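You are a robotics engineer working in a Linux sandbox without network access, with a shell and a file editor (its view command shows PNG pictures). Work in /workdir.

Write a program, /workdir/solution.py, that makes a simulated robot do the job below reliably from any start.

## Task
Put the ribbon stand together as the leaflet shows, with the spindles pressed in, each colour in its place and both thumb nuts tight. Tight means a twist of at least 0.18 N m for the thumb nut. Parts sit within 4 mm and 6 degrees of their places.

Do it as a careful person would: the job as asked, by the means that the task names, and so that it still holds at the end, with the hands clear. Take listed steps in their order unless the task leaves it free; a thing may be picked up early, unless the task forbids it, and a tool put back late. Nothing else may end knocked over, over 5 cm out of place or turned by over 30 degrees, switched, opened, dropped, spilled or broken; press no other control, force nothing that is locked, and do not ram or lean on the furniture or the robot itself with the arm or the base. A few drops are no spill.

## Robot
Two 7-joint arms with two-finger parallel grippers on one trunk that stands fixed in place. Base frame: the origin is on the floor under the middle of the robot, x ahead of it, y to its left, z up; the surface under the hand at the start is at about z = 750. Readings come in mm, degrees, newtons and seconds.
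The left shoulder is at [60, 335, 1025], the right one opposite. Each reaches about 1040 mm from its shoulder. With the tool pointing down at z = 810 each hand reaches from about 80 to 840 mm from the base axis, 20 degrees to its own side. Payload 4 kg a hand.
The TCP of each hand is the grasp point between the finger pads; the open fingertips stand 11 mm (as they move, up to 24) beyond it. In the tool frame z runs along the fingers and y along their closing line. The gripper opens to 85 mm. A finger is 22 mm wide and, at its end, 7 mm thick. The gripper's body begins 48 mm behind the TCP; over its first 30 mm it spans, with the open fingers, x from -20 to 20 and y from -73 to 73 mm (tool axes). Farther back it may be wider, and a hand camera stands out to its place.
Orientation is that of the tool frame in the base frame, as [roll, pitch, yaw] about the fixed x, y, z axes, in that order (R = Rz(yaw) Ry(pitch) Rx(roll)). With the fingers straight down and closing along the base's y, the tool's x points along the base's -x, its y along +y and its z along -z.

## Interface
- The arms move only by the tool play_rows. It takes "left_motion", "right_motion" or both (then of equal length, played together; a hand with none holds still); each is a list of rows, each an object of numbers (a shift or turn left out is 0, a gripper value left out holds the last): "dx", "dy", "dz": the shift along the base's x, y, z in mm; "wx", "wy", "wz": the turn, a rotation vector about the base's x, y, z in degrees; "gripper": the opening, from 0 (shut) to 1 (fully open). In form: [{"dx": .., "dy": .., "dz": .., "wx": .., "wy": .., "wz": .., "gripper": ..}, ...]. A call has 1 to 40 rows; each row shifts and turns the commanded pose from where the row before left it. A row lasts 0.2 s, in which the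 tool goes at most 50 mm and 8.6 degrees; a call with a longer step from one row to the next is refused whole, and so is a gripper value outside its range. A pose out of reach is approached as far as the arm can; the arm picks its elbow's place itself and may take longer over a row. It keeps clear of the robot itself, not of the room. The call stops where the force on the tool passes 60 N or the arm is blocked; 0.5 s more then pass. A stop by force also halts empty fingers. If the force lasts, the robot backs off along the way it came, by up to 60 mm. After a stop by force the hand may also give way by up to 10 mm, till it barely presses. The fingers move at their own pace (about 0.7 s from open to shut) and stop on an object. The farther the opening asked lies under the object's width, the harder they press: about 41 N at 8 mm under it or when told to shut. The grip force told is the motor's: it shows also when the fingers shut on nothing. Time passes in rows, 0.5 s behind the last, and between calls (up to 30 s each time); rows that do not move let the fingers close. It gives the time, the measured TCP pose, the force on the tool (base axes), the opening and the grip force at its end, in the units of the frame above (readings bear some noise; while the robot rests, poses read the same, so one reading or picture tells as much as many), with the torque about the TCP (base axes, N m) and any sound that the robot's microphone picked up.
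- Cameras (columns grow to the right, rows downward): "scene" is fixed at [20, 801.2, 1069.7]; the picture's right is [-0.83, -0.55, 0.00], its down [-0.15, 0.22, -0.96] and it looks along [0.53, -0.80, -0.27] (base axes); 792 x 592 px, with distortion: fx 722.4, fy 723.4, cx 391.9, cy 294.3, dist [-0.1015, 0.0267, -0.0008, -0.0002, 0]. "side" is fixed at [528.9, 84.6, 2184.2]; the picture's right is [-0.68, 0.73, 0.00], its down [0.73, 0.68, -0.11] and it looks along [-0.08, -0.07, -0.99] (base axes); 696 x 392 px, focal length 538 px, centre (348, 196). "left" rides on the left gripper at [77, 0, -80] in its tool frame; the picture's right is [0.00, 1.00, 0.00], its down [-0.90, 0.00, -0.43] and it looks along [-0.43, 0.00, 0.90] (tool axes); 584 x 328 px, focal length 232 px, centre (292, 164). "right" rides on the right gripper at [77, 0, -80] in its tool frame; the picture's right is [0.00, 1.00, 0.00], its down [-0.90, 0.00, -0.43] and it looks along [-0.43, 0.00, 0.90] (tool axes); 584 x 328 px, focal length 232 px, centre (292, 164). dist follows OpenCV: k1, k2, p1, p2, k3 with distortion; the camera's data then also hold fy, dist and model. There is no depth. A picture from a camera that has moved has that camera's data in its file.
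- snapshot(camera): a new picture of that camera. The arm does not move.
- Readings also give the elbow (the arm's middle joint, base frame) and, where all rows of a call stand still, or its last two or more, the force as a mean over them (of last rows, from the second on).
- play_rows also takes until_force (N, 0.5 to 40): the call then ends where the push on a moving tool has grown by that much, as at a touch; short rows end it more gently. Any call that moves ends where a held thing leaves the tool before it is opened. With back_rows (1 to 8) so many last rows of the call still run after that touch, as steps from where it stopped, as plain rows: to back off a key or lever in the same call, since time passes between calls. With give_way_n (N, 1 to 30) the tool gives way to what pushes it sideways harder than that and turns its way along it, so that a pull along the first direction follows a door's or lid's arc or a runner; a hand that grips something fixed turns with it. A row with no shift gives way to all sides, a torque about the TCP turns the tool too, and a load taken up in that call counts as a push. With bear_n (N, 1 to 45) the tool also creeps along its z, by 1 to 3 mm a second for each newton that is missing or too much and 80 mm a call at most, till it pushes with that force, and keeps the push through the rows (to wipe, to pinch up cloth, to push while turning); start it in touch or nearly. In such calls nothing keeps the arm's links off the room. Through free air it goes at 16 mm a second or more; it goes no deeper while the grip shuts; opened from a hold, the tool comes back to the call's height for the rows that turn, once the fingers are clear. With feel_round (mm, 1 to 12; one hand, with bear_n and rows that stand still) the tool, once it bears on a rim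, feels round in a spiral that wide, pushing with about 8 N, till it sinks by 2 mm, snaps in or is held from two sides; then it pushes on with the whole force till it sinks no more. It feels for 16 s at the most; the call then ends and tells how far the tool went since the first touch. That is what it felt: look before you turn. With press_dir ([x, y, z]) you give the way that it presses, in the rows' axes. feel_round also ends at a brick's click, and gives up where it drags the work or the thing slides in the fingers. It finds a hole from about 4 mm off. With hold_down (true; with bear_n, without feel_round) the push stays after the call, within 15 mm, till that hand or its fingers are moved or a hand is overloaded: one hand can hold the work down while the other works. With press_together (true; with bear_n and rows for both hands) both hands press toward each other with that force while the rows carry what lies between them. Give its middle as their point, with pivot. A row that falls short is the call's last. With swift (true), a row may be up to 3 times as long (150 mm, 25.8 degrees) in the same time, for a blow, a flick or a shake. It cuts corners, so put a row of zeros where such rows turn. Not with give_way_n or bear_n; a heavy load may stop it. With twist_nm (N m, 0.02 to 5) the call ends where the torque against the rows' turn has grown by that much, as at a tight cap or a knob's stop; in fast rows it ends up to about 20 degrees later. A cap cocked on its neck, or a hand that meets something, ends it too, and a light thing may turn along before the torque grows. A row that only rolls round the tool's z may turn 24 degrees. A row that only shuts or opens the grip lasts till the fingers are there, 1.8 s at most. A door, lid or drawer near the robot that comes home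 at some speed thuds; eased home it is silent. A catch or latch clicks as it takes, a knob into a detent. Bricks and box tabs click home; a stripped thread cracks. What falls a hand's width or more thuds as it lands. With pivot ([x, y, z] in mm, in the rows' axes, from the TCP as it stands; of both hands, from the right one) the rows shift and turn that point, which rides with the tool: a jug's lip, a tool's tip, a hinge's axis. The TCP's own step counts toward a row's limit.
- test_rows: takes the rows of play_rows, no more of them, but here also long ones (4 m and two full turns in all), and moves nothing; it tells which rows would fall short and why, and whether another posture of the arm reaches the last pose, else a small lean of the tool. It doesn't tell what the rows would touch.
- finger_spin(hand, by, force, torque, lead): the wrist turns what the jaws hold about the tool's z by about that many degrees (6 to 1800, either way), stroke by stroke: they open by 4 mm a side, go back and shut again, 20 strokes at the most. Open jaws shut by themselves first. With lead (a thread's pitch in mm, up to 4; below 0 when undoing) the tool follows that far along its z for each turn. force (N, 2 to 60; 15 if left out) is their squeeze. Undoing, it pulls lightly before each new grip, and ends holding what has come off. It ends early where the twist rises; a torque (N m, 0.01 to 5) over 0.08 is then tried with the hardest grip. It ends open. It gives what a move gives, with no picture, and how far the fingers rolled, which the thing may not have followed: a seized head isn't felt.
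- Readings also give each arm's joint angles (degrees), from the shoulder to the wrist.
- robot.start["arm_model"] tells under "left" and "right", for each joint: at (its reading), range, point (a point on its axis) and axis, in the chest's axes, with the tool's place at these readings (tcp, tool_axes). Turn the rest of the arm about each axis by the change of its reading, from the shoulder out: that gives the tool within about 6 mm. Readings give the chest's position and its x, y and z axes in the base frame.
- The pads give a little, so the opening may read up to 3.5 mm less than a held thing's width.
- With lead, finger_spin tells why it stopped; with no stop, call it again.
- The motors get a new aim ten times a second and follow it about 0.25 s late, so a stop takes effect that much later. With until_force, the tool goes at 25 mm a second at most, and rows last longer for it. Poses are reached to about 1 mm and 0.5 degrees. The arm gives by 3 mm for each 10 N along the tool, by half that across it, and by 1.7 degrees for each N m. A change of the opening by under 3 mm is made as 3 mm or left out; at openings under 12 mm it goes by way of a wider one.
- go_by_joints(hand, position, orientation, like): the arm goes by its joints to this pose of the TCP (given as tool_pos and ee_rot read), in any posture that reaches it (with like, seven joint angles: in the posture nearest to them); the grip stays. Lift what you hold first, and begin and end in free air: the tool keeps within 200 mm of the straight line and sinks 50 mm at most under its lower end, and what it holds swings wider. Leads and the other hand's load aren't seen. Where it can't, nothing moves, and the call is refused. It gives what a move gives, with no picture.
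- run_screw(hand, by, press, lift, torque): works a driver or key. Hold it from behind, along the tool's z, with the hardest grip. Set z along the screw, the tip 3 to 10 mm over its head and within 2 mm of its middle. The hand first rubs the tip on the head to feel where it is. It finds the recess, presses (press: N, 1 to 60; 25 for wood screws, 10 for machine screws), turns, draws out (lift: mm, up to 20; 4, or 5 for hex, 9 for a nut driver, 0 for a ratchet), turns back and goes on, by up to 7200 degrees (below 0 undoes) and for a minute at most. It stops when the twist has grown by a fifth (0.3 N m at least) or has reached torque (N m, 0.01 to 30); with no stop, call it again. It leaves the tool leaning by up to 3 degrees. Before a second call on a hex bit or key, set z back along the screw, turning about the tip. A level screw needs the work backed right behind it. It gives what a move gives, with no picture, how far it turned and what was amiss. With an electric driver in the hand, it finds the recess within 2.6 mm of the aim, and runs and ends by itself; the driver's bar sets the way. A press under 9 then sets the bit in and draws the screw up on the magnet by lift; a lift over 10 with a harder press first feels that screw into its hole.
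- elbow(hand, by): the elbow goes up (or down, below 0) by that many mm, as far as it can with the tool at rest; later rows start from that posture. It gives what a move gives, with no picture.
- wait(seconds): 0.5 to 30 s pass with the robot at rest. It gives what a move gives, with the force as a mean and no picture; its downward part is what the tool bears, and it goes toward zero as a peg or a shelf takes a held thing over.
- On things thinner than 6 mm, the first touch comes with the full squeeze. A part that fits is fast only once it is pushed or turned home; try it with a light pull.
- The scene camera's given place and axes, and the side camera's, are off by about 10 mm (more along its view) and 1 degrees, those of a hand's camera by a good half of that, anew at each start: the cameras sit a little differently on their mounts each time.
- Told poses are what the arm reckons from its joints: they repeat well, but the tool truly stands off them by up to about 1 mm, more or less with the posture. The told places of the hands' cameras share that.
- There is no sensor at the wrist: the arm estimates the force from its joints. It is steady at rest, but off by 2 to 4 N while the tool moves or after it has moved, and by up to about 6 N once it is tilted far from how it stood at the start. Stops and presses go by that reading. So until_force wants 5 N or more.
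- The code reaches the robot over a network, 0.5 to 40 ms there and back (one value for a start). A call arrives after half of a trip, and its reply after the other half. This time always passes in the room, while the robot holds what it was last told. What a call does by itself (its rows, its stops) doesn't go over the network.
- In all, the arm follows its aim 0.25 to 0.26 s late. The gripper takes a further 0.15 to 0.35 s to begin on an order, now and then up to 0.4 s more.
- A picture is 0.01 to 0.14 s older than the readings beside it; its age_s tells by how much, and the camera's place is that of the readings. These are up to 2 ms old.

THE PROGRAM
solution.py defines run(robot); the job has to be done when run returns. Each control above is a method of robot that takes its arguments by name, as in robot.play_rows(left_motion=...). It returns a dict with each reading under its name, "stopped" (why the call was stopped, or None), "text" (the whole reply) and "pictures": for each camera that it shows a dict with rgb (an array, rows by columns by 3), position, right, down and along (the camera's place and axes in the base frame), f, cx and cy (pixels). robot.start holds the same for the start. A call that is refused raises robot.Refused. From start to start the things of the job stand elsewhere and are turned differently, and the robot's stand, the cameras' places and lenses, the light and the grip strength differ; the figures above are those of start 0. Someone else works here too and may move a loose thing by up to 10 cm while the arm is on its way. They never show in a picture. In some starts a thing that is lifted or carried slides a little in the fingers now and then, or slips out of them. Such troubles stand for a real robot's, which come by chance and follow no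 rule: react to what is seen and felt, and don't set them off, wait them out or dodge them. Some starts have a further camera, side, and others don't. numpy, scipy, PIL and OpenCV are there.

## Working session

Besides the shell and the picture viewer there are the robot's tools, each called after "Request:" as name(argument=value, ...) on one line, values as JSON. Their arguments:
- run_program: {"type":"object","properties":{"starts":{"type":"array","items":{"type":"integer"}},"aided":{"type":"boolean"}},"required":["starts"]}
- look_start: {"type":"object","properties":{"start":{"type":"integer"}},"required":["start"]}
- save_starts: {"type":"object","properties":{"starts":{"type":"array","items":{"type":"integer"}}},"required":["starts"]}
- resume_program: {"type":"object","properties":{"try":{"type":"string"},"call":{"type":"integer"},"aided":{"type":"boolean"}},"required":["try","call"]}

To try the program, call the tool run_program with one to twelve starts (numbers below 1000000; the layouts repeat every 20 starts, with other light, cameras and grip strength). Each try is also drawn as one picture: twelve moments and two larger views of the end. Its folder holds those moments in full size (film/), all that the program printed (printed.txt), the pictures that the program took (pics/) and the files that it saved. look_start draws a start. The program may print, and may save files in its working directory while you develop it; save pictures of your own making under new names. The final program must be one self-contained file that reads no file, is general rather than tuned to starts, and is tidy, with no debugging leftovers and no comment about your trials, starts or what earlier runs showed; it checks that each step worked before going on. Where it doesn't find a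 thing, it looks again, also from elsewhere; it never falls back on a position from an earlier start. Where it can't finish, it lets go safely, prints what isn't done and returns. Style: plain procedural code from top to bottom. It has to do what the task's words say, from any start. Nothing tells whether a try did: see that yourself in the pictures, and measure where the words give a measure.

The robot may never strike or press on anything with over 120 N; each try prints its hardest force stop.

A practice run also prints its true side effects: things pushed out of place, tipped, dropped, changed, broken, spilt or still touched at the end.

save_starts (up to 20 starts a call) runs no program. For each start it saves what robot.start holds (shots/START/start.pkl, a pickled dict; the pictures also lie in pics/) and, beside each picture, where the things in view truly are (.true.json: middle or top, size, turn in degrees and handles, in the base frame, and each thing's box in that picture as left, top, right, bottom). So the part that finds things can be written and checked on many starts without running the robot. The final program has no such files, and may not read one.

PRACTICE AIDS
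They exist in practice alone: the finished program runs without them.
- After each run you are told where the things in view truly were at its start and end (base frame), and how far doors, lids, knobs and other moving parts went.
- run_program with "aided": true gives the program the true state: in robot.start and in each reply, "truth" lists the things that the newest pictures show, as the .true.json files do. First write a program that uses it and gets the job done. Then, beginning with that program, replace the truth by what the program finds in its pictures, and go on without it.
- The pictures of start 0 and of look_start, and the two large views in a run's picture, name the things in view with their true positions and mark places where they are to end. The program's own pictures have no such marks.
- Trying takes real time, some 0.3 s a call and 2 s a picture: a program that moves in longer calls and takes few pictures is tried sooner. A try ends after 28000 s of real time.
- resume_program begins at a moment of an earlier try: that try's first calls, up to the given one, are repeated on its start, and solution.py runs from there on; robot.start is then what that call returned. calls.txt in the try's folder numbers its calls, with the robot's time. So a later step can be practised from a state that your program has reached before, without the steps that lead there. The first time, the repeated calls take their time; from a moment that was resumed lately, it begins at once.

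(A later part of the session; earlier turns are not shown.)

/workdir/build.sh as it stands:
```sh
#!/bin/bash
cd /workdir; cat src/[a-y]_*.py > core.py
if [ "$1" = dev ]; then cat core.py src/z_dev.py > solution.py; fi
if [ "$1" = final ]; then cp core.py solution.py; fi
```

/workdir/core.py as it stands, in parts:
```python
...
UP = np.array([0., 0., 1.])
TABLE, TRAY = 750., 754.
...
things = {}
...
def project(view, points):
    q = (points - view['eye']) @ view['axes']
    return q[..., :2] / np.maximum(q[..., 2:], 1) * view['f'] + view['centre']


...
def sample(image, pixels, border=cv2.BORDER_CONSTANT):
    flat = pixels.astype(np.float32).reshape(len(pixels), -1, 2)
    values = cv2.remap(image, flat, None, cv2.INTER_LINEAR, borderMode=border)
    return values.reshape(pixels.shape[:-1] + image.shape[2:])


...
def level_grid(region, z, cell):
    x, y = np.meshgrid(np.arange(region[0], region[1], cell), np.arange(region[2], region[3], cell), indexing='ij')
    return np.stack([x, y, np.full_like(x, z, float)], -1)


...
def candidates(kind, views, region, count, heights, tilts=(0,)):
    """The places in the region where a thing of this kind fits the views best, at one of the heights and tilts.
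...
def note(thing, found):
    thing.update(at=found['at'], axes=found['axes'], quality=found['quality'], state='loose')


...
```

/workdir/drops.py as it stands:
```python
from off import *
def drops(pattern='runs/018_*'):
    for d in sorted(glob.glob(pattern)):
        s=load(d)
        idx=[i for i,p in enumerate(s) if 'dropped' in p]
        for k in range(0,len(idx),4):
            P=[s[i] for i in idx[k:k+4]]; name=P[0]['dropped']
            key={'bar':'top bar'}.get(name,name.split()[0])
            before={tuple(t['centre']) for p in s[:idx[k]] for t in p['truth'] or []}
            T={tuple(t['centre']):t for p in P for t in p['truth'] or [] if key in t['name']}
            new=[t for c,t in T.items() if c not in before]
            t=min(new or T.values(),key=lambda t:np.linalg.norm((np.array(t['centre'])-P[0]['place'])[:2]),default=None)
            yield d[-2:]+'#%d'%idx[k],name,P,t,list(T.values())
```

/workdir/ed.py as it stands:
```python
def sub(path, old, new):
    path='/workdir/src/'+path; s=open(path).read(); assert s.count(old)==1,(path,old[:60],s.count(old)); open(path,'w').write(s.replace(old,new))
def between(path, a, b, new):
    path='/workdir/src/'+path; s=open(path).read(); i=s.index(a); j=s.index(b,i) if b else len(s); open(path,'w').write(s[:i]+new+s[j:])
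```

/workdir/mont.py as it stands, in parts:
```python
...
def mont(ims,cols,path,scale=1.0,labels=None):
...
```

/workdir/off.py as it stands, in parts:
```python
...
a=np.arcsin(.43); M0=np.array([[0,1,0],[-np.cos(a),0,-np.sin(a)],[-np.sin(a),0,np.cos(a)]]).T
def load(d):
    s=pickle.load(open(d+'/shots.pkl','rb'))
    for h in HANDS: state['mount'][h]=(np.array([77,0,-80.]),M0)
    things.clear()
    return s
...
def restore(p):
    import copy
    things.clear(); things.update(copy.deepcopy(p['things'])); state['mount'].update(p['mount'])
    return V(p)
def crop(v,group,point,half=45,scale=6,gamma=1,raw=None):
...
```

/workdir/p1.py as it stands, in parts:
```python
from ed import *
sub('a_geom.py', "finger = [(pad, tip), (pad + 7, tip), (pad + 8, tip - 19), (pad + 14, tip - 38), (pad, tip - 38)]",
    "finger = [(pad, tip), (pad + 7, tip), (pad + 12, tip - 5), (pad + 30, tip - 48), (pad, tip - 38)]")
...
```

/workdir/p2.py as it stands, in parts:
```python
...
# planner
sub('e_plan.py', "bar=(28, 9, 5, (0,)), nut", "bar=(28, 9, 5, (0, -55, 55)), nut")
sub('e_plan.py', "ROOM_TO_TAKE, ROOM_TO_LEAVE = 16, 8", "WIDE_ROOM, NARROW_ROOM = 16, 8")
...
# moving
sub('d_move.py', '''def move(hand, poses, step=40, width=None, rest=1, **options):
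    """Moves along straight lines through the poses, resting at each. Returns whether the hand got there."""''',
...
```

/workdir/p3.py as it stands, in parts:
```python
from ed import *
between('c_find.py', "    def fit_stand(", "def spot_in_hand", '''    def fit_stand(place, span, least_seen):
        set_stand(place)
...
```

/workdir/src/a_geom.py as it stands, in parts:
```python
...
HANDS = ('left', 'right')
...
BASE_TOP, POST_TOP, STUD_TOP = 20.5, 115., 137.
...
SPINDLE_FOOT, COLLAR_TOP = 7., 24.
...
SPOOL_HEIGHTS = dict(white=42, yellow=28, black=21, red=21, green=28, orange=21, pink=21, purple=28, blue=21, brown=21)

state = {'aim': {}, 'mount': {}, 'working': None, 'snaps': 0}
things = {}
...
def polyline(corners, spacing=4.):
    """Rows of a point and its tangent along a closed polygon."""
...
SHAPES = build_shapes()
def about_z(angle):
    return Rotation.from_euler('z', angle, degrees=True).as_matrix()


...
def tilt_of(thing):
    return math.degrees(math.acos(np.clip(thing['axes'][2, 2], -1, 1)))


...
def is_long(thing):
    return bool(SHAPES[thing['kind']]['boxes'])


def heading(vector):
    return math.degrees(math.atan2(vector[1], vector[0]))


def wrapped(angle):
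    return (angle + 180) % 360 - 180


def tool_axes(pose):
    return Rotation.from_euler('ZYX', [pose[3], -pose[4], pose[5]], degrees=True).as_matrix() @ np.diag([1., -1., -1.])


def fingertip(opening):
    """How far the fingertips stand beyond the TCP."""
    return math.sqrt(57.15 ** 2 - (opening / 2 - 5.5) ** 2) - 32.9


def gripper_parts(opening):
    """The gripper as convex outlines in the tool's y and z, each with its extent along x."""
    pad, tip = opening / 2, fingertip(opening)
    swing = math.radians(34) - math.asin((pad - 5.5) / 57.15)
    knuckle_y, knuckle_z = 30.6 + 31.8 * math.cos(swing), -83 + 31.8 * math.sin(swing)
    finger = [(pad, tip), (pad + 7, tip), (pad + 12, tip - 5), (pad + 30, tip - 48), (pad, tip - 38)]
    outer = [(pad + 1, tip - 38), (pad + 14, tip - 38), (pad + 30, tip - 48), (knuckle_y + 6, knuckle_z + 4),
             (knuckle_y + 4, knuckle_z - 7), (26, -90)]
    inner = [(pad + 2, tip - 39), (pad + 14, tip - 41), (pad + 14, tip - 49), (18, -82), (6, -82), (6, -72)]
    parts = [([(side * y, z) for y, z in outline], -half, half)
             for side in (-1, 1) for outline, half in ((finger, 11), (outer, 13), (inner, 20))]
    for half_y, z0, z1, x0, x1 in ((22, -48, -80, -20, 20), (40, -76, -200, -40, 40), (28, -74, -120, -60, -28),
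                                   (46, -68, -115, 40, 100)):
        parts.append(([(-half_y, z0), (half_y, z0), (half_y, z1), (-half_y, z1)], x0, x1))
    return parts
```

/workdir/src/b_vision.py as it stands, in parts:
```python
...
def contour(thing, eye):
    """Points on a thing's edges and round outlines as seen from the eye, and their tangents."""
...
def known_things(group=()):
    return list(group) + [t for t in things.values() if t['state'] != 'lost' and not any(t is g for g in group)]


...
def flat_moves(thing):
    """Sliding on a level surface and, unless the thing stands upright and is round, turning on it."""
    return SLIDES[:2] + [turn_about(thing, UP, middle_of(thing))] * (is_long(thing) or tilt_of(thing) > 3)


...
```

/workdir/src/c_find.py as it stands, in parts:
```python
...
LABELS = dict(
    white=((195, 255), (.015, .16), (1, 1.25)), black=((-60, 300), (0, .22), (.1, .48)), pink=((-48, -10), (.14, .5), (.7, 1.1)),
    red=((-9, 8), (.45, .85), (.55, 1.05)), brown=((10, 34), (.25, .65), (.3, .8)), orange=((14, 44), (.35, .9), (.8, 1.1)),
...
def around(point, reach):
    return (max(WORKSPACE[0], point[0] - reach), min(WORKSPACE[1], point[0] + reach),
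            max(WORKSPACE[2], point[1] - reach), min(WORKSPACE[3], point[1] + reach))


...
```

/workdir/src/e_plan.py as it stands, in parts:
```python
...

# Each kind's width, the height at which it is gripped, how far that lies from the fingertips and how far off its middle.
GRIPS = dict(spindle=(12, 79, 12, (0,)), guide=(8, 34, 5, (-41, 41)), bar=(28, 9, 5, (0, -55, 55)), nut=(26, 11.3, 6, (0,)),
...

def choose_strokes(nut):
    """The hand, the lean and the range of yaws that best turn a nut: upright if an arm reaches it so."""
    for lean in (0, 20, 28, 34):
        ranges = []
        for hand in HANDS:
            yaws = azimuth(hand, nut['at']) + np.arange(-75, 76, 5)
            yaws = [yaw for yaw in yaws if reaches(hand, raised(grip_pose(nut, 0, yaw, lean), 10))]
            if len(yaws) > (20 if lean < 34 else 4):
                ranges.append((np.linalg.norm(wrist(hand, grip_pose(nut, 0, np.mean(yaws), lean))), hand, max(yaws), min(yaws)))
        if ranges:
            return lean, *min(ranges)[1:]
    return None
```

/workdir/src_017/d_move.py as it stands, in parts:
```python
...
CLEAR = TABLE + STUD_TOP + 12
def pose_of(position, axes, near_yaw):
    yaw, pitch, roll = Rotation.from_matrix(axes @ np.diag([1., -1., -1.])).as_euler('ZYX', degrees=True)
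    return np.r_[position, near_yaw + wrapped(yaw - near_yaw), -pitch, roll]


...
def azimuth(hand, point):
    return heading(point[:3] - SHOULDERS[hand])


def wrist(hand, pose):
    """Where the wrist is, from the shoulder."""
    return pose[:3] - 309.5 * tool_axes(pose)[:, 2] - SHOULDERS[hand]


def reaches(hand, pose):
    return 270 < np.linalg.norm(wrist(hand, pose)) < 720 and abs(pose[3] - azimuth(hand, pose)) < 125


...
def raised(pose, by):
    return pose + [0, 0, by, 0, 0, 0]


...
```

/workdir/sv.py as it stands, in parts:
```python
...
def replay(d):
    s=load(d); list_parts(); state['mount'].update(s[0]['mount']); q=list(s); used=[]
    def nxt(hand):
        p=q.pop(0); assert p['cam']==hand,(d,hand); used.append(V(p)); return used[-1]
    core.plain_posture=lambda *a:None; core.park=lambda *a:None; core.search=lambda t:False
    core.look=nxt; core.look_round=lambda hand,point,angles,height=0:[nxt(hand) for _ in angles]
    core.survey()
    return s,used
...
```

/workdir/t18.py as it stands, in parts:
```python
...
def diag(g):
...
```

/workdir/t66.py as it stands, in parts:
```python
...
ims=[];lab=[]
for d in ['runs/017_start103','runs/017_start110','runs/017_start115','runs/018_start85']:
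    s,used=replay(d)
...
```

View /workdir/v/a.png

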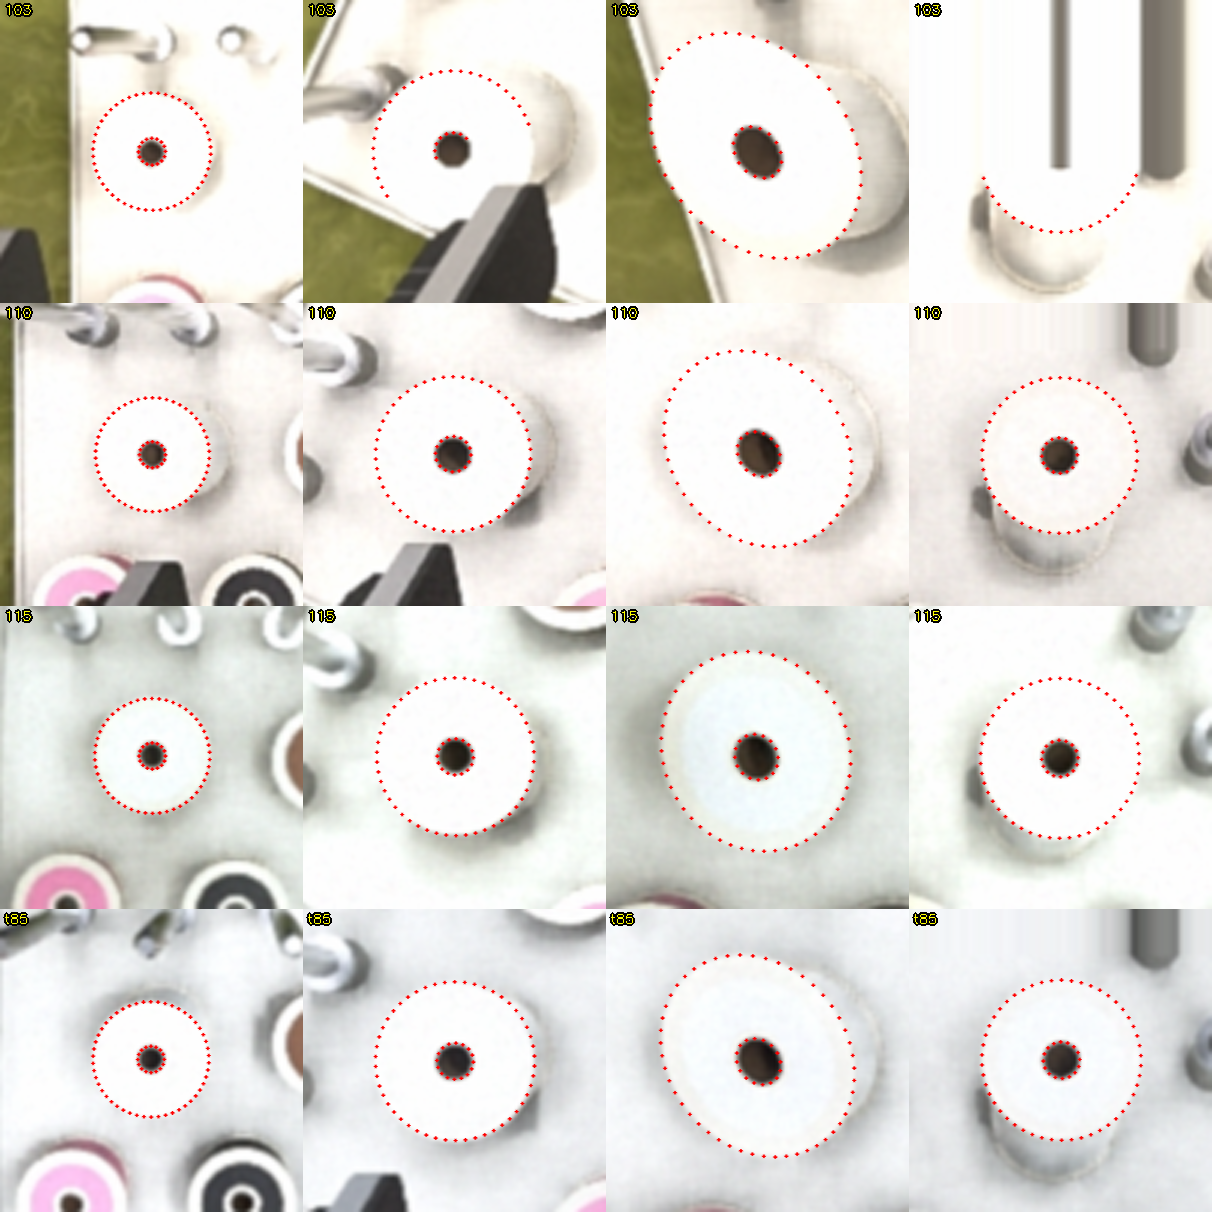

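```bash
cd /workdir && python - <<'EOF'
from ed import *
sub('c_find.py',"white=((195, 255), (.015, .16), (1, 1.25))","white=((-60, 300), (0, .13), (.98, 1.25))")
EOF
./build.sh; cat > t67.py <<'EOF'
from sv import *
ims=[];lab=[]
for d in ['runs/017_start101','runs/017_start104','runs/018_start93','runs/017_start117','runs/017_start103']:
    s,used=replay(d)
    vs=[v for v in used if v['hand']=='left']
    sp=[t for t in things.values() if t['kind']=='spindle' and t['state']=='loose']
    m=np.mean([t['at'] for t in sp],0)
    for t in sp: t['state']='lost'
    C=candidates('spindle',vs,around(m,150),8,[TRAY])
    print(d,[(c['at'][:2].round().tolist(),round(float(c['score']),2),round(c['quality'],2),c['seen']) for c in C[:6]])
    for v in vs:
        ims.append(crop(v,C[:4],m+UP*60,100,1.5) if 0 else cv2.resize(crop(v,[],m+UP*60,100,3),None,fx=.5,fy=.5,interpolation=cv2.INTER_AREA)); lab.append(d[-3:])
mont(ims,4,'v/a.png',labels=lab)
EOF
python t67.py
```

```text
runs/017_start101 [([529.0, 345.0], 0.41, 0.58, 286), ([529.0, 400.0], 0.34, 0.59, 294), ([674.0, 322.0], 0.28, 0.37, 206), ([673.0, 361.0], 0.23, 0.33, 238), ([659.0, 362.0], 0.21, 0.29, 262), ([598.0, 470.0], 0.2, 0.26, 192)]
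runs/017_start104 [([490.0, 556.0], 0.36, 0.65, 267), ([501.0, 445.0], 0.35, 0.38, 230), ([555.0, 575.0], 0.24, 0.41, 198), ([499.0, 507.0], 0.24, 0.34, 257), ([556.0, 533.0], 0.23, 0.41, 199), ([554.0, 575.0], 0.22, 0.41, 198)]
runs/018_start93 [([629.0, 344.0], 0.33, 0.63, 270), ([755.0, 360.0], 0.31, 0.37, 224), ([754.0, 320.0], 0.31, 0.47, 180), ([766.0, 359.0], 0.28, 0.39, 210), ([629.0, 399.0], 0.27, 0.68, 287), ([733.0, 318.0], 0.25, 0.38, 227)]
runs/017_start117 [([580.0, 256.0], 0.32, 0.25, 276), ([748.0, 286.0], 0.18, 0.33, 161), ([460.0, 67.0], 0.18, 0.2, 160), ([459.0, 157.0], 0.16, 0.19, 118), ([459.0, 138.0], 0.14, 0.18, 80), ([743.0, 120.0], 0.13, 0.2, 143)]
runs/017_start103 [([585.0, 291.0], 0.34, 0.49, 287), ([586.0, 346.0], 0.34, 0.51, 238), ([707.0, 309.0], 0.29, 0.37, 230), ([737.0, 322.0], 0.28, 0.41, 182), ([586.0, 400.0], 0.27, 0.54, 211), ([609.0, 353.0], 0.27, 0.33, 230)]
```

View /workdir/v/a.png

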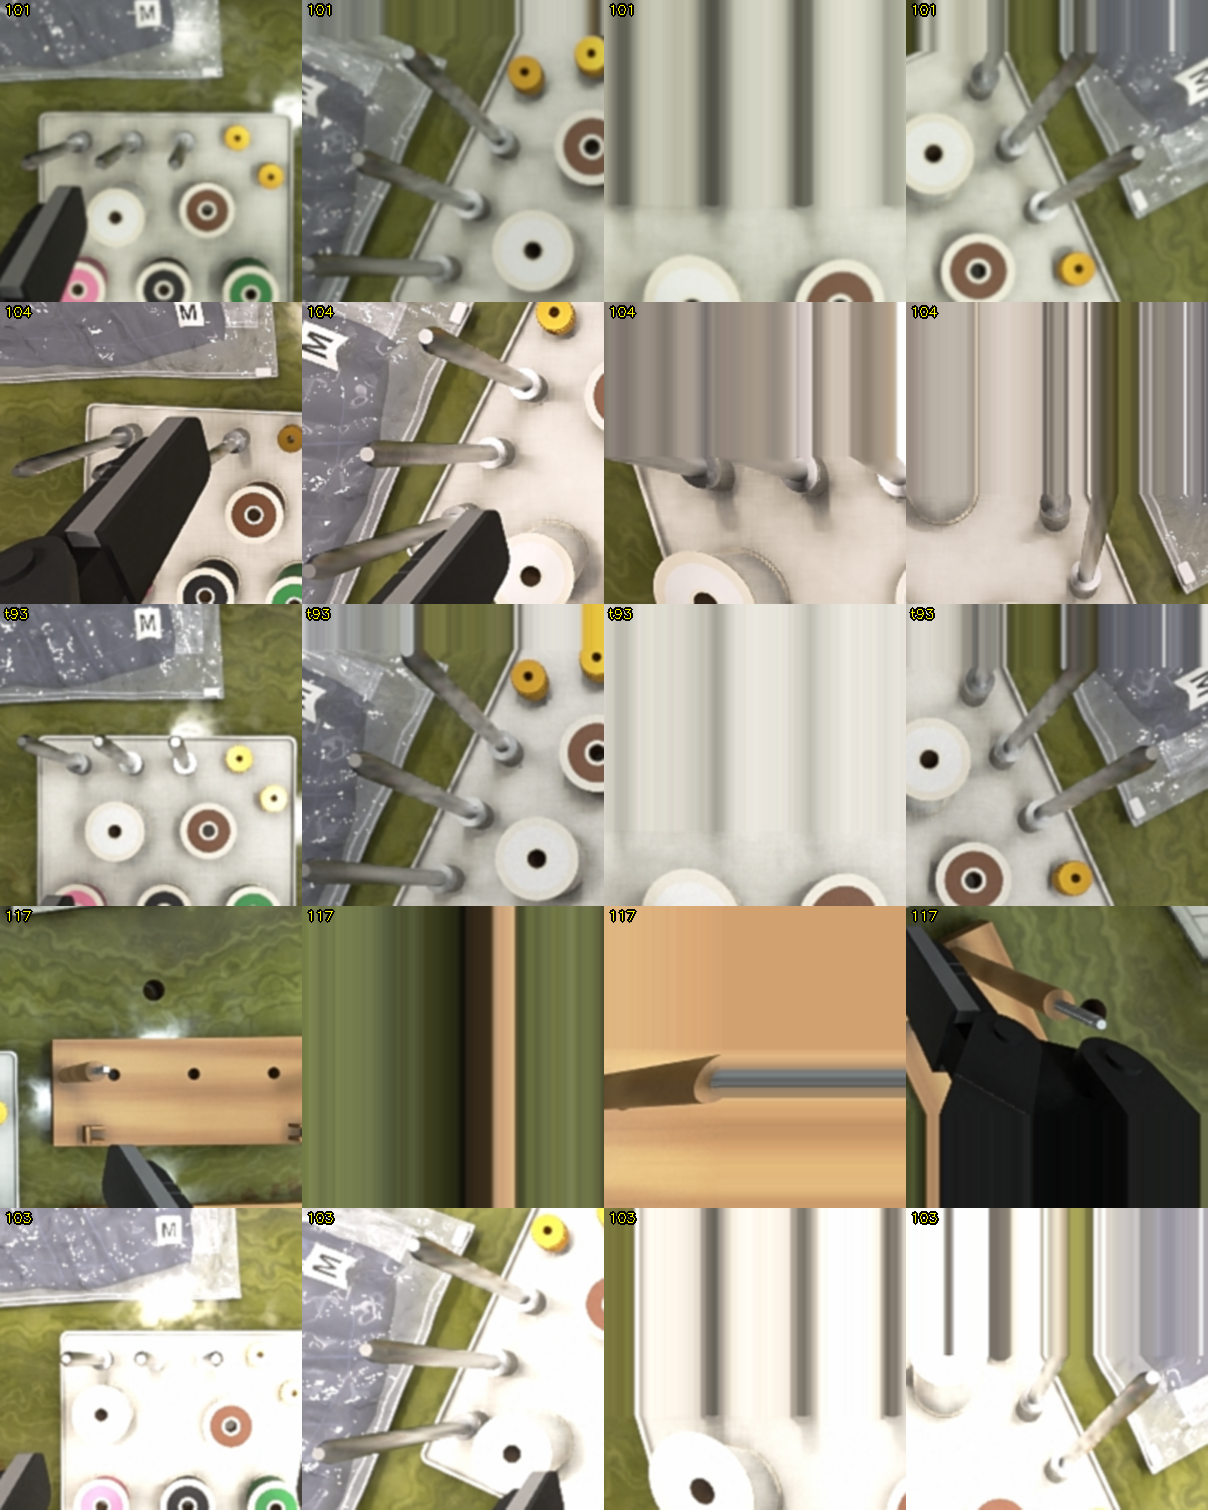

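```bash
cd /workdir && python - <<'EOF'
from ed import *
# pose convention without a singularity at a level hand
sub('a_geom.py',"Rotation.from_euler('ZYX', [pose[3], -pose[4], pose[5]], degrees=True)","Rotation.from_euler('ZXY', [pose[3], pose[5], -pose[4]], degrees=True)")
sub('d_move.py',"yaw, pitch, roll = Rotation.from_matrix(axes @ np.diag([1., -1., -1.])).as_euler('ZYX', degrees=True)","yaw, roll, pitch = Rotation.from_matrix(axes @ np.diag([1., -1., -1.])).as_euler('ZXY', degrees=True)")
sub('a_geom.py',"""(28, -74, -120, -60, -28),
                                   (46, -68, -115, 40, 100)):""","""(28, -74, -120, -60, -28),
                                   (46, -68, -115, 40, 100), (40, -200, -355, -48, 48)):""")
sub('a_geom.py',"state = {'aim': {}, 'mount': {}, 'working': None, 'snaps': 0}","state = {'aim': {}, 'mount': {}, 'working': None, 'snaps': 0, 'cups': []}")
sub('a_geom.py','''def heading(vector):''','''def is_upright(thing):
    return tilt_of(thing) < 5


def heading(vector):''')
sub('b_vision.py',"(is_long(thing) or tilt_of(thing) > 3)","(is_long(thing) or not is_upright(thing))")

between('e_plan.py','# Each kind\'s width','def choose_strokes','''# Each kind's width, the height at which it is gripped, how far that lies from the fingertips, and by how much the
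# grip may be shifted along its length.
GRIPS = dict(spindle=(12, 79, 12, (0, -15, 15, -30, 27)), guide=(8, 34, 5, (-41, 41)), bar=(28, 9, 5, (0, -55, 55)), nut=(26, 11.3, 6, (0,)),
             **{colour: (56, height - 5, 8, (0,)) for colour, height in SPOOL_HEIGHTS.items()})
# The height on the stand at which each kind's foot first meets what it goes on or into.
ENTRIES = dict(spindle=BASE_TOP, guide=34, bar=STUD_TOP, nut=STUD_TOP, **dict.fromkeys(SPOOL_HEIGHTS, SPINDLE_FOOT + 119))
WIDE_ROOM, NARROW_ROOM = 16, 8
STEEP = 50


def gripper_points(widths):
    """Points all over the gripper at these openings, in the tool's axes."""
    points = []
    for outline, x0, x1 in gripper_parts(widths[0])[:6] + gripper_parts(widths[1]):
        corners = np.array([(0, y, z) for y, z in outline], float)
        rim = np.vstack([corners, polyline(corners, 7)[:, :3]])
        points += [rim + [x, 0, 0] for x in np.linspace(x0, x1, 2 + (x1 - x0) // 8)]
        points += [rim * scale + corners.mean(0) * (1 - scale) + [x, 0, 0] for x in (x0, x1) for scale in (.7, .4, .1)]
    return np.vstack(points)


def lifts_needed(points, obstacles, margins):
    """How far the points would have to rise to stand above the obstacles, made wider by each of the margins."""
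    lifts, points = np.full(len(margins), -100.), points[points[:, 2] < CLEAR]
    for thing in obstacles:
        form, (x, y, z) = SHAPES[thing['kind']], ((points - thing['at']) @ thing['axes']).T
        if is_upright(thing) or is_long(thing):
            solids = [(np.hypot(x - cx, y - cy) - radius, top) for cx, cy, radius, _, top in form['rods']]
            solids += [(np.maximum(np.abs(x - cx) - hx, np.abs(y - cy) - hy), top) for cx, cy, hx, hy, _, top in form['boxes']]
        else:
            x, y, z = points.T
            discs = [(thing['at'] + thing['axes'][:, 2] * h, radius) for _, _, radius, foot, top in form['rods']
                     for h in np.linspace(foot, top, 2 + int(top - foot) // 8)]
            solids = [(np.hypot(x - c[0], y - c[1]) - radius, c[2] + radius * math.hypot(*thing['axes'][:2, 2])) for c, radius in discs]
        for distance, top in solids:
            lifts = np.maximum(lifts, [top + 2 - z[distance < margin].min(initial=1000) for margin in margins])
    return lifts


def grip_pose(thing, offset, yaw, lean):
    """The pose in which the hand grips the thing, such that it has this lean once the thing is upright."""
    width, height, inset, _ = GRIPS[thing['kind']]
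    height = max(height, 2.5 + inset * math.cos(math.radians(lean)) + 11 * math.sin(math.radians(lean)))
    if thing['kind'] == 'guide':  # The finger links, 47 mm up, have to pass between two spools.
        offset += 47 * math.tan(math.radians(lean))
    ahead, _, up = thing['axes'][:, 2] @ about_z(yaw)
    point = [0, offset * np.sign(about_z(yaw)[:, 0] @ thing['axes'][:, 1]), height] if is_long(thing) else [0, 0, height + offset]
    pose = np.array([0, 0, 0, yaw, lean - heading((up, ahead)), 0.])
    pose[:3] = thing['at'] + thing['axes'] @ point - tool_axes(pose)[:, 2] * (fingertip(width) - inset)
    return pose


def long_axis(thing):
    return thing['axes'][:, 1 if is_long(thing) else 2]


def square_yaw(thing, yaw):
    """The yaw nearest to this one at which the fingers close squarely on the thing."""
    if is_upright(thing) and not is_long(thing):
        return yaw
    return yaw + wrapped(2 * (heading(long_axis(thing)) - yaw)) / 2


def grip_options(hand, thing, offset, lean, room, slack):
    """The reachable poses in which the hand can hold the thing, each with its cost and how far it has to stay above."""
    width = GRIPS[thing['kind']][0]
    points = gripper_points((width, width + room))
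    near = [t for t in known_things() + state['cups'] if t['name'] != thing['name']
            and np.linalg.norm((t['at'] - thing['at'])[:2]) < 170 + 160 * is_long(t) + 250 * (lean > STEEP)]
    ahead, floor = azimuth(hand, thing['at']), contour(thing, thing['at'] + UP)[0][:, 2].min()
    options = []
    for yaw in sorted({round(square_yaw(thing, ahead + turn), 3) for turn in range(-120, 121, 8)}):
        pose = grip_pose(thing, offset, yaw, lean)
        high = raised(pose, CLEAR - floor)
        if reaches(hand, pose) and reaches(hand, high) and (is_upright(thing) or -32 < pose[4] < 58):
            body = points @ tool_axes(pose).T + pose[:3]
            lifts = np.maximum(max(0, floor + .5 - body[:, 2].min()), lifts_needed(body, near, (1.2, 4.5, 9)))
            if lifts[0] <= slack:
                strain = max(0, np.linalg.norm(wrist(hand, high)) - 690) / 15 + ((yaw - ahead) / 100) ** 2 + (min(0, pose[4]) / 12) ** 2
                crowding = min(3, lifts[1] - lifts[0]) + min(3, lifts[2] - lifts[1]) / 2
                failures = sum(max(0, 1 - np.linalg.norm((p - pose) * [1, 1, .5, 1.5, 1.5, 0]) / 45) for h, p in thing['failures'] if h == hand)
                options.append((strain + crowding + lifts[0] / 10 + 4 * failures, pose, max(lifts[0], min(slack, lifts[1]))))
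    return options


def seated(thing):
    """The thing as it will sit on the stand."""
    stand = things['stand']
    return dict(thing, at=stand['at'] + stand['axes'] @ thing['seat'], axes=stand['axes'])


def leave_options(hand, thing, offset, lean):
    """The poses in which the hand can let go of the thing on its seat, or as little above it as the fingers need."""
    drop = min(55, max(0, ENTRIES[thing['kind']] - thing['seat'][2] - 8)) if thing['kind'] != 'spindle' else 0
    return grip_options(hand, seated(thing), offset, lean, NARROW_ROOM, drop)


def choose_grip(thing):
    """The hand and the poses that best take the thing from where it is to its seat, or None if there are none."""
    _, _, inset, offsets = GRIPS[thing['kind']]
    leans = [lean for lean in (0, 8, 15, 24, *range(34, 110, 8)) if lean <= 34 + tilt_of(thing)]
    plans = []
    for lean, room, offset, hand in itertools.product(leans, (WIDE_ROOM, NARROW_ROOM), offsets, HANDS):
        extra = lean / 6 + abs(offset) / (50 if is_long(thing) else 15) + 3 * (room == NARROW_ROOM)
        if plans and extra > min(plan['cost'] for plan in plans):
            continue
        takes = grip_options(hand, thing, offset, lean, room, 0 if is_upright(thing) else inset - 4)
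        leaves = leave_options(hand, thing, offset, lean) if takes else []
        plans += [dict(hand=hand, offset=offset, lean=lean, room=room, take=raised(take, rise), rise=rise, leave=leave, drop=drop,
                       cost=take_cost + leave_cost + extra + abs(take[3] - leave[3]) / 150)
                  for (take_cost, take, rise), (leave_cost, leave, drop) in itertools.product(takes, leaves)]
    return min(plans, key=lambda plan: plan['cost'], default=None)


''')
sub('d_move.py','''    return 270 < np.linalg.norm(wrist(hand, pose)) < 720 and abs(pose[3] - azimuth(hand, pose)) < 125''',
'''    turn = 125 if pose[4] > 12 else 182
    return 270 < np.linalg.norm(wrist(hand, pose)) < 720 and abs(pose[3] - azimuth(hand, pose)) < turn''')
EOF
./build.sh; cat > t68.py <<'EOF'
from drops import *
L=pickle.load(open('lying.pkl','rb')); L.update(pickle.load(open('tilted.pkl','rb')))
for tag,name,P,t,T in drops():
    if tag not in L: continue
    restore(P[0]); th=things[name]; note(th,dict(L[tag],quality=1))
    s=load('runs/018_start'+tag[:2]); first=s[12]['things']; restore(P[0]); th=things[name]; note(th,dict(L[tag],quality=1))
    state['cups']=[dict(x,kind='cup',name='cup') for x in s[9]['things'].values() if x['kind']=='spindle' and 'at' in x]
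    t0=time.time(); p=choose_grip(th); out=''
    if p is None and 'spindle' in name:
        for x in things.values():
            if x['kind']=='spindle' and x is not th and x['state']=='loose': x.update(seated(x),state='placed')
        p=choose_grip(th); out='(others placed) '
    print(tag,name,f"tilt {tilt_of(th):.0f} head {heading(th['axes'][:,2]):.0f}",th['at'].round(),f'{time.time()-t0:.0f}s',out,p and f"{p['hand']} off {p['offset']} lean {p['lean']} room {p['room']} take {p['take'][3:5].round()} rise {p['rise']:.1f} leave {p['leave'][3]:.0f} drop {p['drop']:.0f} cost {p['cost']:.1f}")
EOF
python t68.py
```

```text
80#10 spindle 1 tilt 93 head -100 [710. 221. 761.] 2s  left off 0 lean 82 room 16 take [-100.  -11.] rise 6.7 leave -4 drop 0 cost 17.5
81#28 yellow tilt 0 head -27 [568.  31. 772.] 0s  None
82#10 spindle 1 tilt 92 head 106 [504. 322. 766.] 2s  left off -15 lean 74 room 16 take [106. -18.] rise 5.8 leave 9 drop 0 cost 18.0
82#34 brown tilt 1 head 92 [532. -30. 771.] 0s  None
83#28 green tilt 7 head 88 [456. 191. 758.] 0s  None
83#34 white tilt 36 head -89 [577. 186. 766.] 0s  left off 0 lean 58 room 16 take [-89.  22.] rise 0.0 leave 38 drop 19 cost 13.4
85#12 spindle 1 tilt 94 head 87 [505. 267. 765.] 2s (others placed)  None
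87#10 spindle 1 tilt 94 head 106 [624. 310. 765.] 2s (others placed)  None
87#16 spindle 2 tilt 93 head 79 [574.  -2. 782.] 3s (others placed)  None
87#22 spindle 3 tilt 105 head 0 [640. -80. 785.] 3s (others placed)  None
88#10 spindle 1 tilt 102 head -2 [663. 204. 778.] 3s (others placed)  None
88#28 orange tilt 0 head 10 [633.  18. 771.] 0s  None
93#14 spindle 2 tilt 95 head 81 [686.  14. 782.] 1s  left off 15 lean 82 room 16 take [ 81. -13.] rise 7.7 leave 21 drop 0 cost 19.3
93#26 yellow tilt 32 head -16 [ 598. -230.  767.] 0s  right off 0 lean 24 room 16 take [-16.  -8.] rise 4.0 leave -2 drop 17 cost 11.1
94#16 spindle 2 tilt 93 head -91 [688.  56. 783.] 3s (others placed)  None
94#22 spindle 3 tilt 92 head -100 [723.  54. 781.] 2s (others placed)  None
99#22 spindle 3 tilt 106 head -19 [643. 146. 786.] 3s (others placed)  None
99#34 green tilt 18 head 92 [456. 301. 758.] 0s  None
```

```bash
cd /workdir && cat > t68.py <<'EOF'
from drops import *
L=pickle.load(open('lying.pkl','rb')); L.update(pickle.load(open('tilted.pkl','rb')))
def cases():
  for tag,name,P,t,T in drops():
    if tag not in L: continue
    s=load('runs/018_start'+tag[:2]); restore(P[0]); th=things[name]; note(th,dict(L[tag],quality=1))
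    first=[p for p in s if p['tag']=='take'][0]
    state['cups']=[dict(x,kind='cup',name='cup') for x in first['things'].values() if x['kind']=='spindle' and 'at' in x]
    yield tag,name,th,P
if __name__=='__main__':
  for tag,name,th,P in cases():
    t0=time.time(); p=choose_grip(th); out=''
    if p is None and 'spindle' in name:
        for x in things.values():
            if x['kind']=='spindle' and x is not th and x['state']=='loose': x.update(seated(x),state='placed')
        p=choose_grip(th); out='(others placed) '
    print(tag,name,f"tilt {tilt_of(th):.0f} head {heading(th['axes'][:,2]):.0f}",th['at'].round(),f'{time.time()-t0:.0f}s',out,p and f"{p['hand']} off {p['offset']} lean {p['lean']} room {p['room']} take {p['take'][3:5].round()} rise {p['rise']:.1f} leave {p['leave'][3]:.0f} drop {p['drop']:.0f} cost {p['cost']:.1f}")
    if p is None:
        w=GRIPS[th['kind']][0]; pts=gripper_points((w,w+8)); lean=round(tilt_of(th)); yaw=heading(th['axes'][:,2]) if lean>5 else 0
        for off in GRIPS[th['kind']][3]:
            pose=grip_pose(th,off,yaw,lean); body=pts@tool_axes(pose).T+pose[:3]
            print('    ',off,[reaches(h,pose) for h in HANDS],[(x['name'],round(float(lifts_needed(body,[x],(1.2,))[0]),1)) for x in known_things()+state['cups'] if x is not th and lifts_needed(body,[x],(1.2,))[0]>0],[len(leave_options(h,th,off,lean)) for h in HANDS])
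EOF
python t68.py
```

```text
80#10 spindle 1 tilt 93 head -100 [710. 221. 761.] 2s  left off 0 lean 82 room 16 take [-100.  -11.] rise 6.7 leave -4 drop 0 cost 17.5
81#28 yellow tilt 0 head -27 [568.  31. 772.] 0s  None
     0 [np.True_, np.True_] [] [31, 31]
82#10 spindle 1 tilt 92 head 106 [504. 322. 766.] 2s  left off -15 lean 74 room 16 take [106. -18.] rise 5.8 leave 9 drop 0 cost 18.0
82#34 brown tilt 1 head 92 [532. -30. 771.] 0s  None
     0 [np.True_, np.True_] [('stand', 92.3)] [30, 29]
83#28 green tilt 7 head 88 [456. 191. 758.] 0s  None
     0 [np.True_, np.True_] [] [31, 31]
83#34 white tilt 36 head -89 [577. 186. 766.] 0s  left off 0 lean 58 room 16 take [-89.  22.] rise 0.0 leave 38 drop 19 cost 13.4
85#12 spindle 1 tilt 94 head 87 [505. 267. 765.] 3s (others placed)  None
     0 [np.True_, np.False_] [('white', 50.2), ('cup', 22.2)] [3, 3]
     -15 [np.True_, np.False_] [('white', 44.2)] [0, 0]
     15 [np.True_, np.False_] [('white', 51.3), ('cup', 23.2)] [6, 9]
     -30 [np.True_, np.False_] [('cup', 17.6)] [0, 0]
     27 [np.True_, np.False_] [('white', 52.1), ('cup', 24.1)] [6, 9]
87#10 spindle 1 tilt 94 head 106 [624. 310. 765.] 3s (others placed)  None
     0 [np.True_, np.False_] [('white', 47.3), ('cup', 16.7)] [3, 3]
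     -15 [np.True_, np.False_] [('white', 46.4)] [0, 0]
     15 [np.True_, np.False_] [('white', 42.2), ('cup', 17.7)] [9, 8]
     -30 [np.True_, np.False_] [('white', 45.3), ('cup', 20.2)] [0, 0]
     27 [np.True_, np.False_] [('white', 3.5), ('cup', 14.9)] [9, 8]
87#16 spindle 2 tilt 93 head 79 [574.  -2. 782.] 3s (others placed)  None
     0 [np.True_, np.True_] [('stand', 31.1)] [3, 3]
     -15 [np.True_, np.True_] [('stand', 30.3)] [0, 0]
     15 [np.True_, np.True_] [('stand', 31.8)] [10, 10]
     -30 [np.True_, np.True_] [('stand', 29.5)] [0, 0]
     27 [np.True_, np.True_] [('stand', 32.5)] [14, 12]
87#22 spindle 3 tilt 105 head 0 [640. -80. 785.] 3s (others placed)  None
     0 [np.False_, np.True_] [] [0, 0]
     -15 [np.False_, np.True_] [] [0, 0]
     15 [np.False_, np.False_] [] [0, 0]
     -30 [np.False_, np.True_] [] [0, 0]
     27 [np.False_, np.False_] [] [0, 0]
88#10 spindle 1 tilt 102 head -2 [663. 204. 778.] 4s (others placed)  None
     0 [np.True_, np.False_] [] [0, 0]
     -15 [np.True_, np.False_] [] [0, 0]
     15 [np.True_, np.False_] [] [0, 0]
     -30 [np.True_, np.False_] [] [0, 0]
     27 [np.False_, np.False_] [] [0, 0]
88#28 orange tilt 0 head 10 [633.  18. 771.] 0s  None
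     0 [np.True_, np.True_] [('stand', 92.1)] [25, 26]
93#14 spindle 2 tilt 95 head 81 [686.  14. 782.] 2s  left off 15 lean 82 room 16 take [ 81. -13.] rise 7.7 leave 21 drop 0 cost 19.3
93#26 yellow tilt 32 head -16 [ 598. -230.  767.] 0s  right off 0 lean 24 room 16 take [-16.  -8.] rise 4.0 leave -2 drop 17 cost 11.1
94#16 spindle 2 tilt 93 head -91 [688.  56. 783.] 3s (others placed)  None
     0 [np.False_, np.True_] [('stand', 30.2), ('spindle 3', 111.3)] [3, 3]
     -15 [np.True_, np.True_] [('stand', 29.4), ('spindle 3', 62.5)] [0, 0]
     15 [np.False_, np.True_] [('stand', 31.0), ('spindle 3', 112.1)] [11, 10]
     -30 [np.True_, np.True_] [('stand', 28.6), ('spindle 3', 17.5)] [0, 0]
     27 [np.False_, np.True_] [('stand', 23.6), ('spindle 3', 65.7)] [14, 10]
94#22 spindle 3 tilt 92 head -100 [723.  54. 781.] 3s (others placed)  None
     0 [np.False_, np.False_] [('stand', 31.0)] [7, 7]
     -15 [np.False_, np.False_] [('stand', 30.5)] [0, 0]
     15 [np.False_, np.True_] [('stand', 31.6)] [13, 10]
     -30 [np.False_, np.False_] [('stand', 30.0)] [0, 0]
     27 [np.False_, np.True_] [('stand', 24.0)] [13, 10]
99#22 spindle 3 tilt 106 head -19 [643. 146. 786.] 3s (others placed)  None
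     0 [np.True_, np.False_] [] [0, 0]
     -15 [np.True_, np.False_] [] [0, 0]
     15 [np.True_, np.False_] [] [0, 0]
     -30 [np.True_, np.False_] [('stand', 6.2)] [0, 0]
     27 [np.True_, np.False_] [] [0, 0]
99#34 green tilt 18 head 92 [456. 301. 758.] 0s  None
     0 [np.True_, np.False_] [] [31, 13]
```

```bash
cd /workdir && cat > t69.py <<'EOF'
from sv import *
ims=[];lab=[]
for d in ['runs/017_start101','runs/017_start104','runs/018_start93','runs/018_start88','runs/018_start99','runs/017_start111','runs/018_start82','runs/017_start115']:
    s,used=replay(d)
    g=level_grid((200,950,-650,750),TABLE,2.5)
    tot=0;n=0
    for v in used:
        px=project(v,g); w=sample(v['free'],px)[...,None]*(1/np.linalg.norm(g-v['eye'],axis=2,keepdims=True))**4
        tot=tot+sample(v['rgb'],px)*w; n=n+w
    ims.append((tot/(n+1e-20))[::-1,::-1]); lab.append(d[-3:])
mont(ims,2,'v/a.png',labels=lab)
EOF
python t69.py
```

```text
(no output)
```

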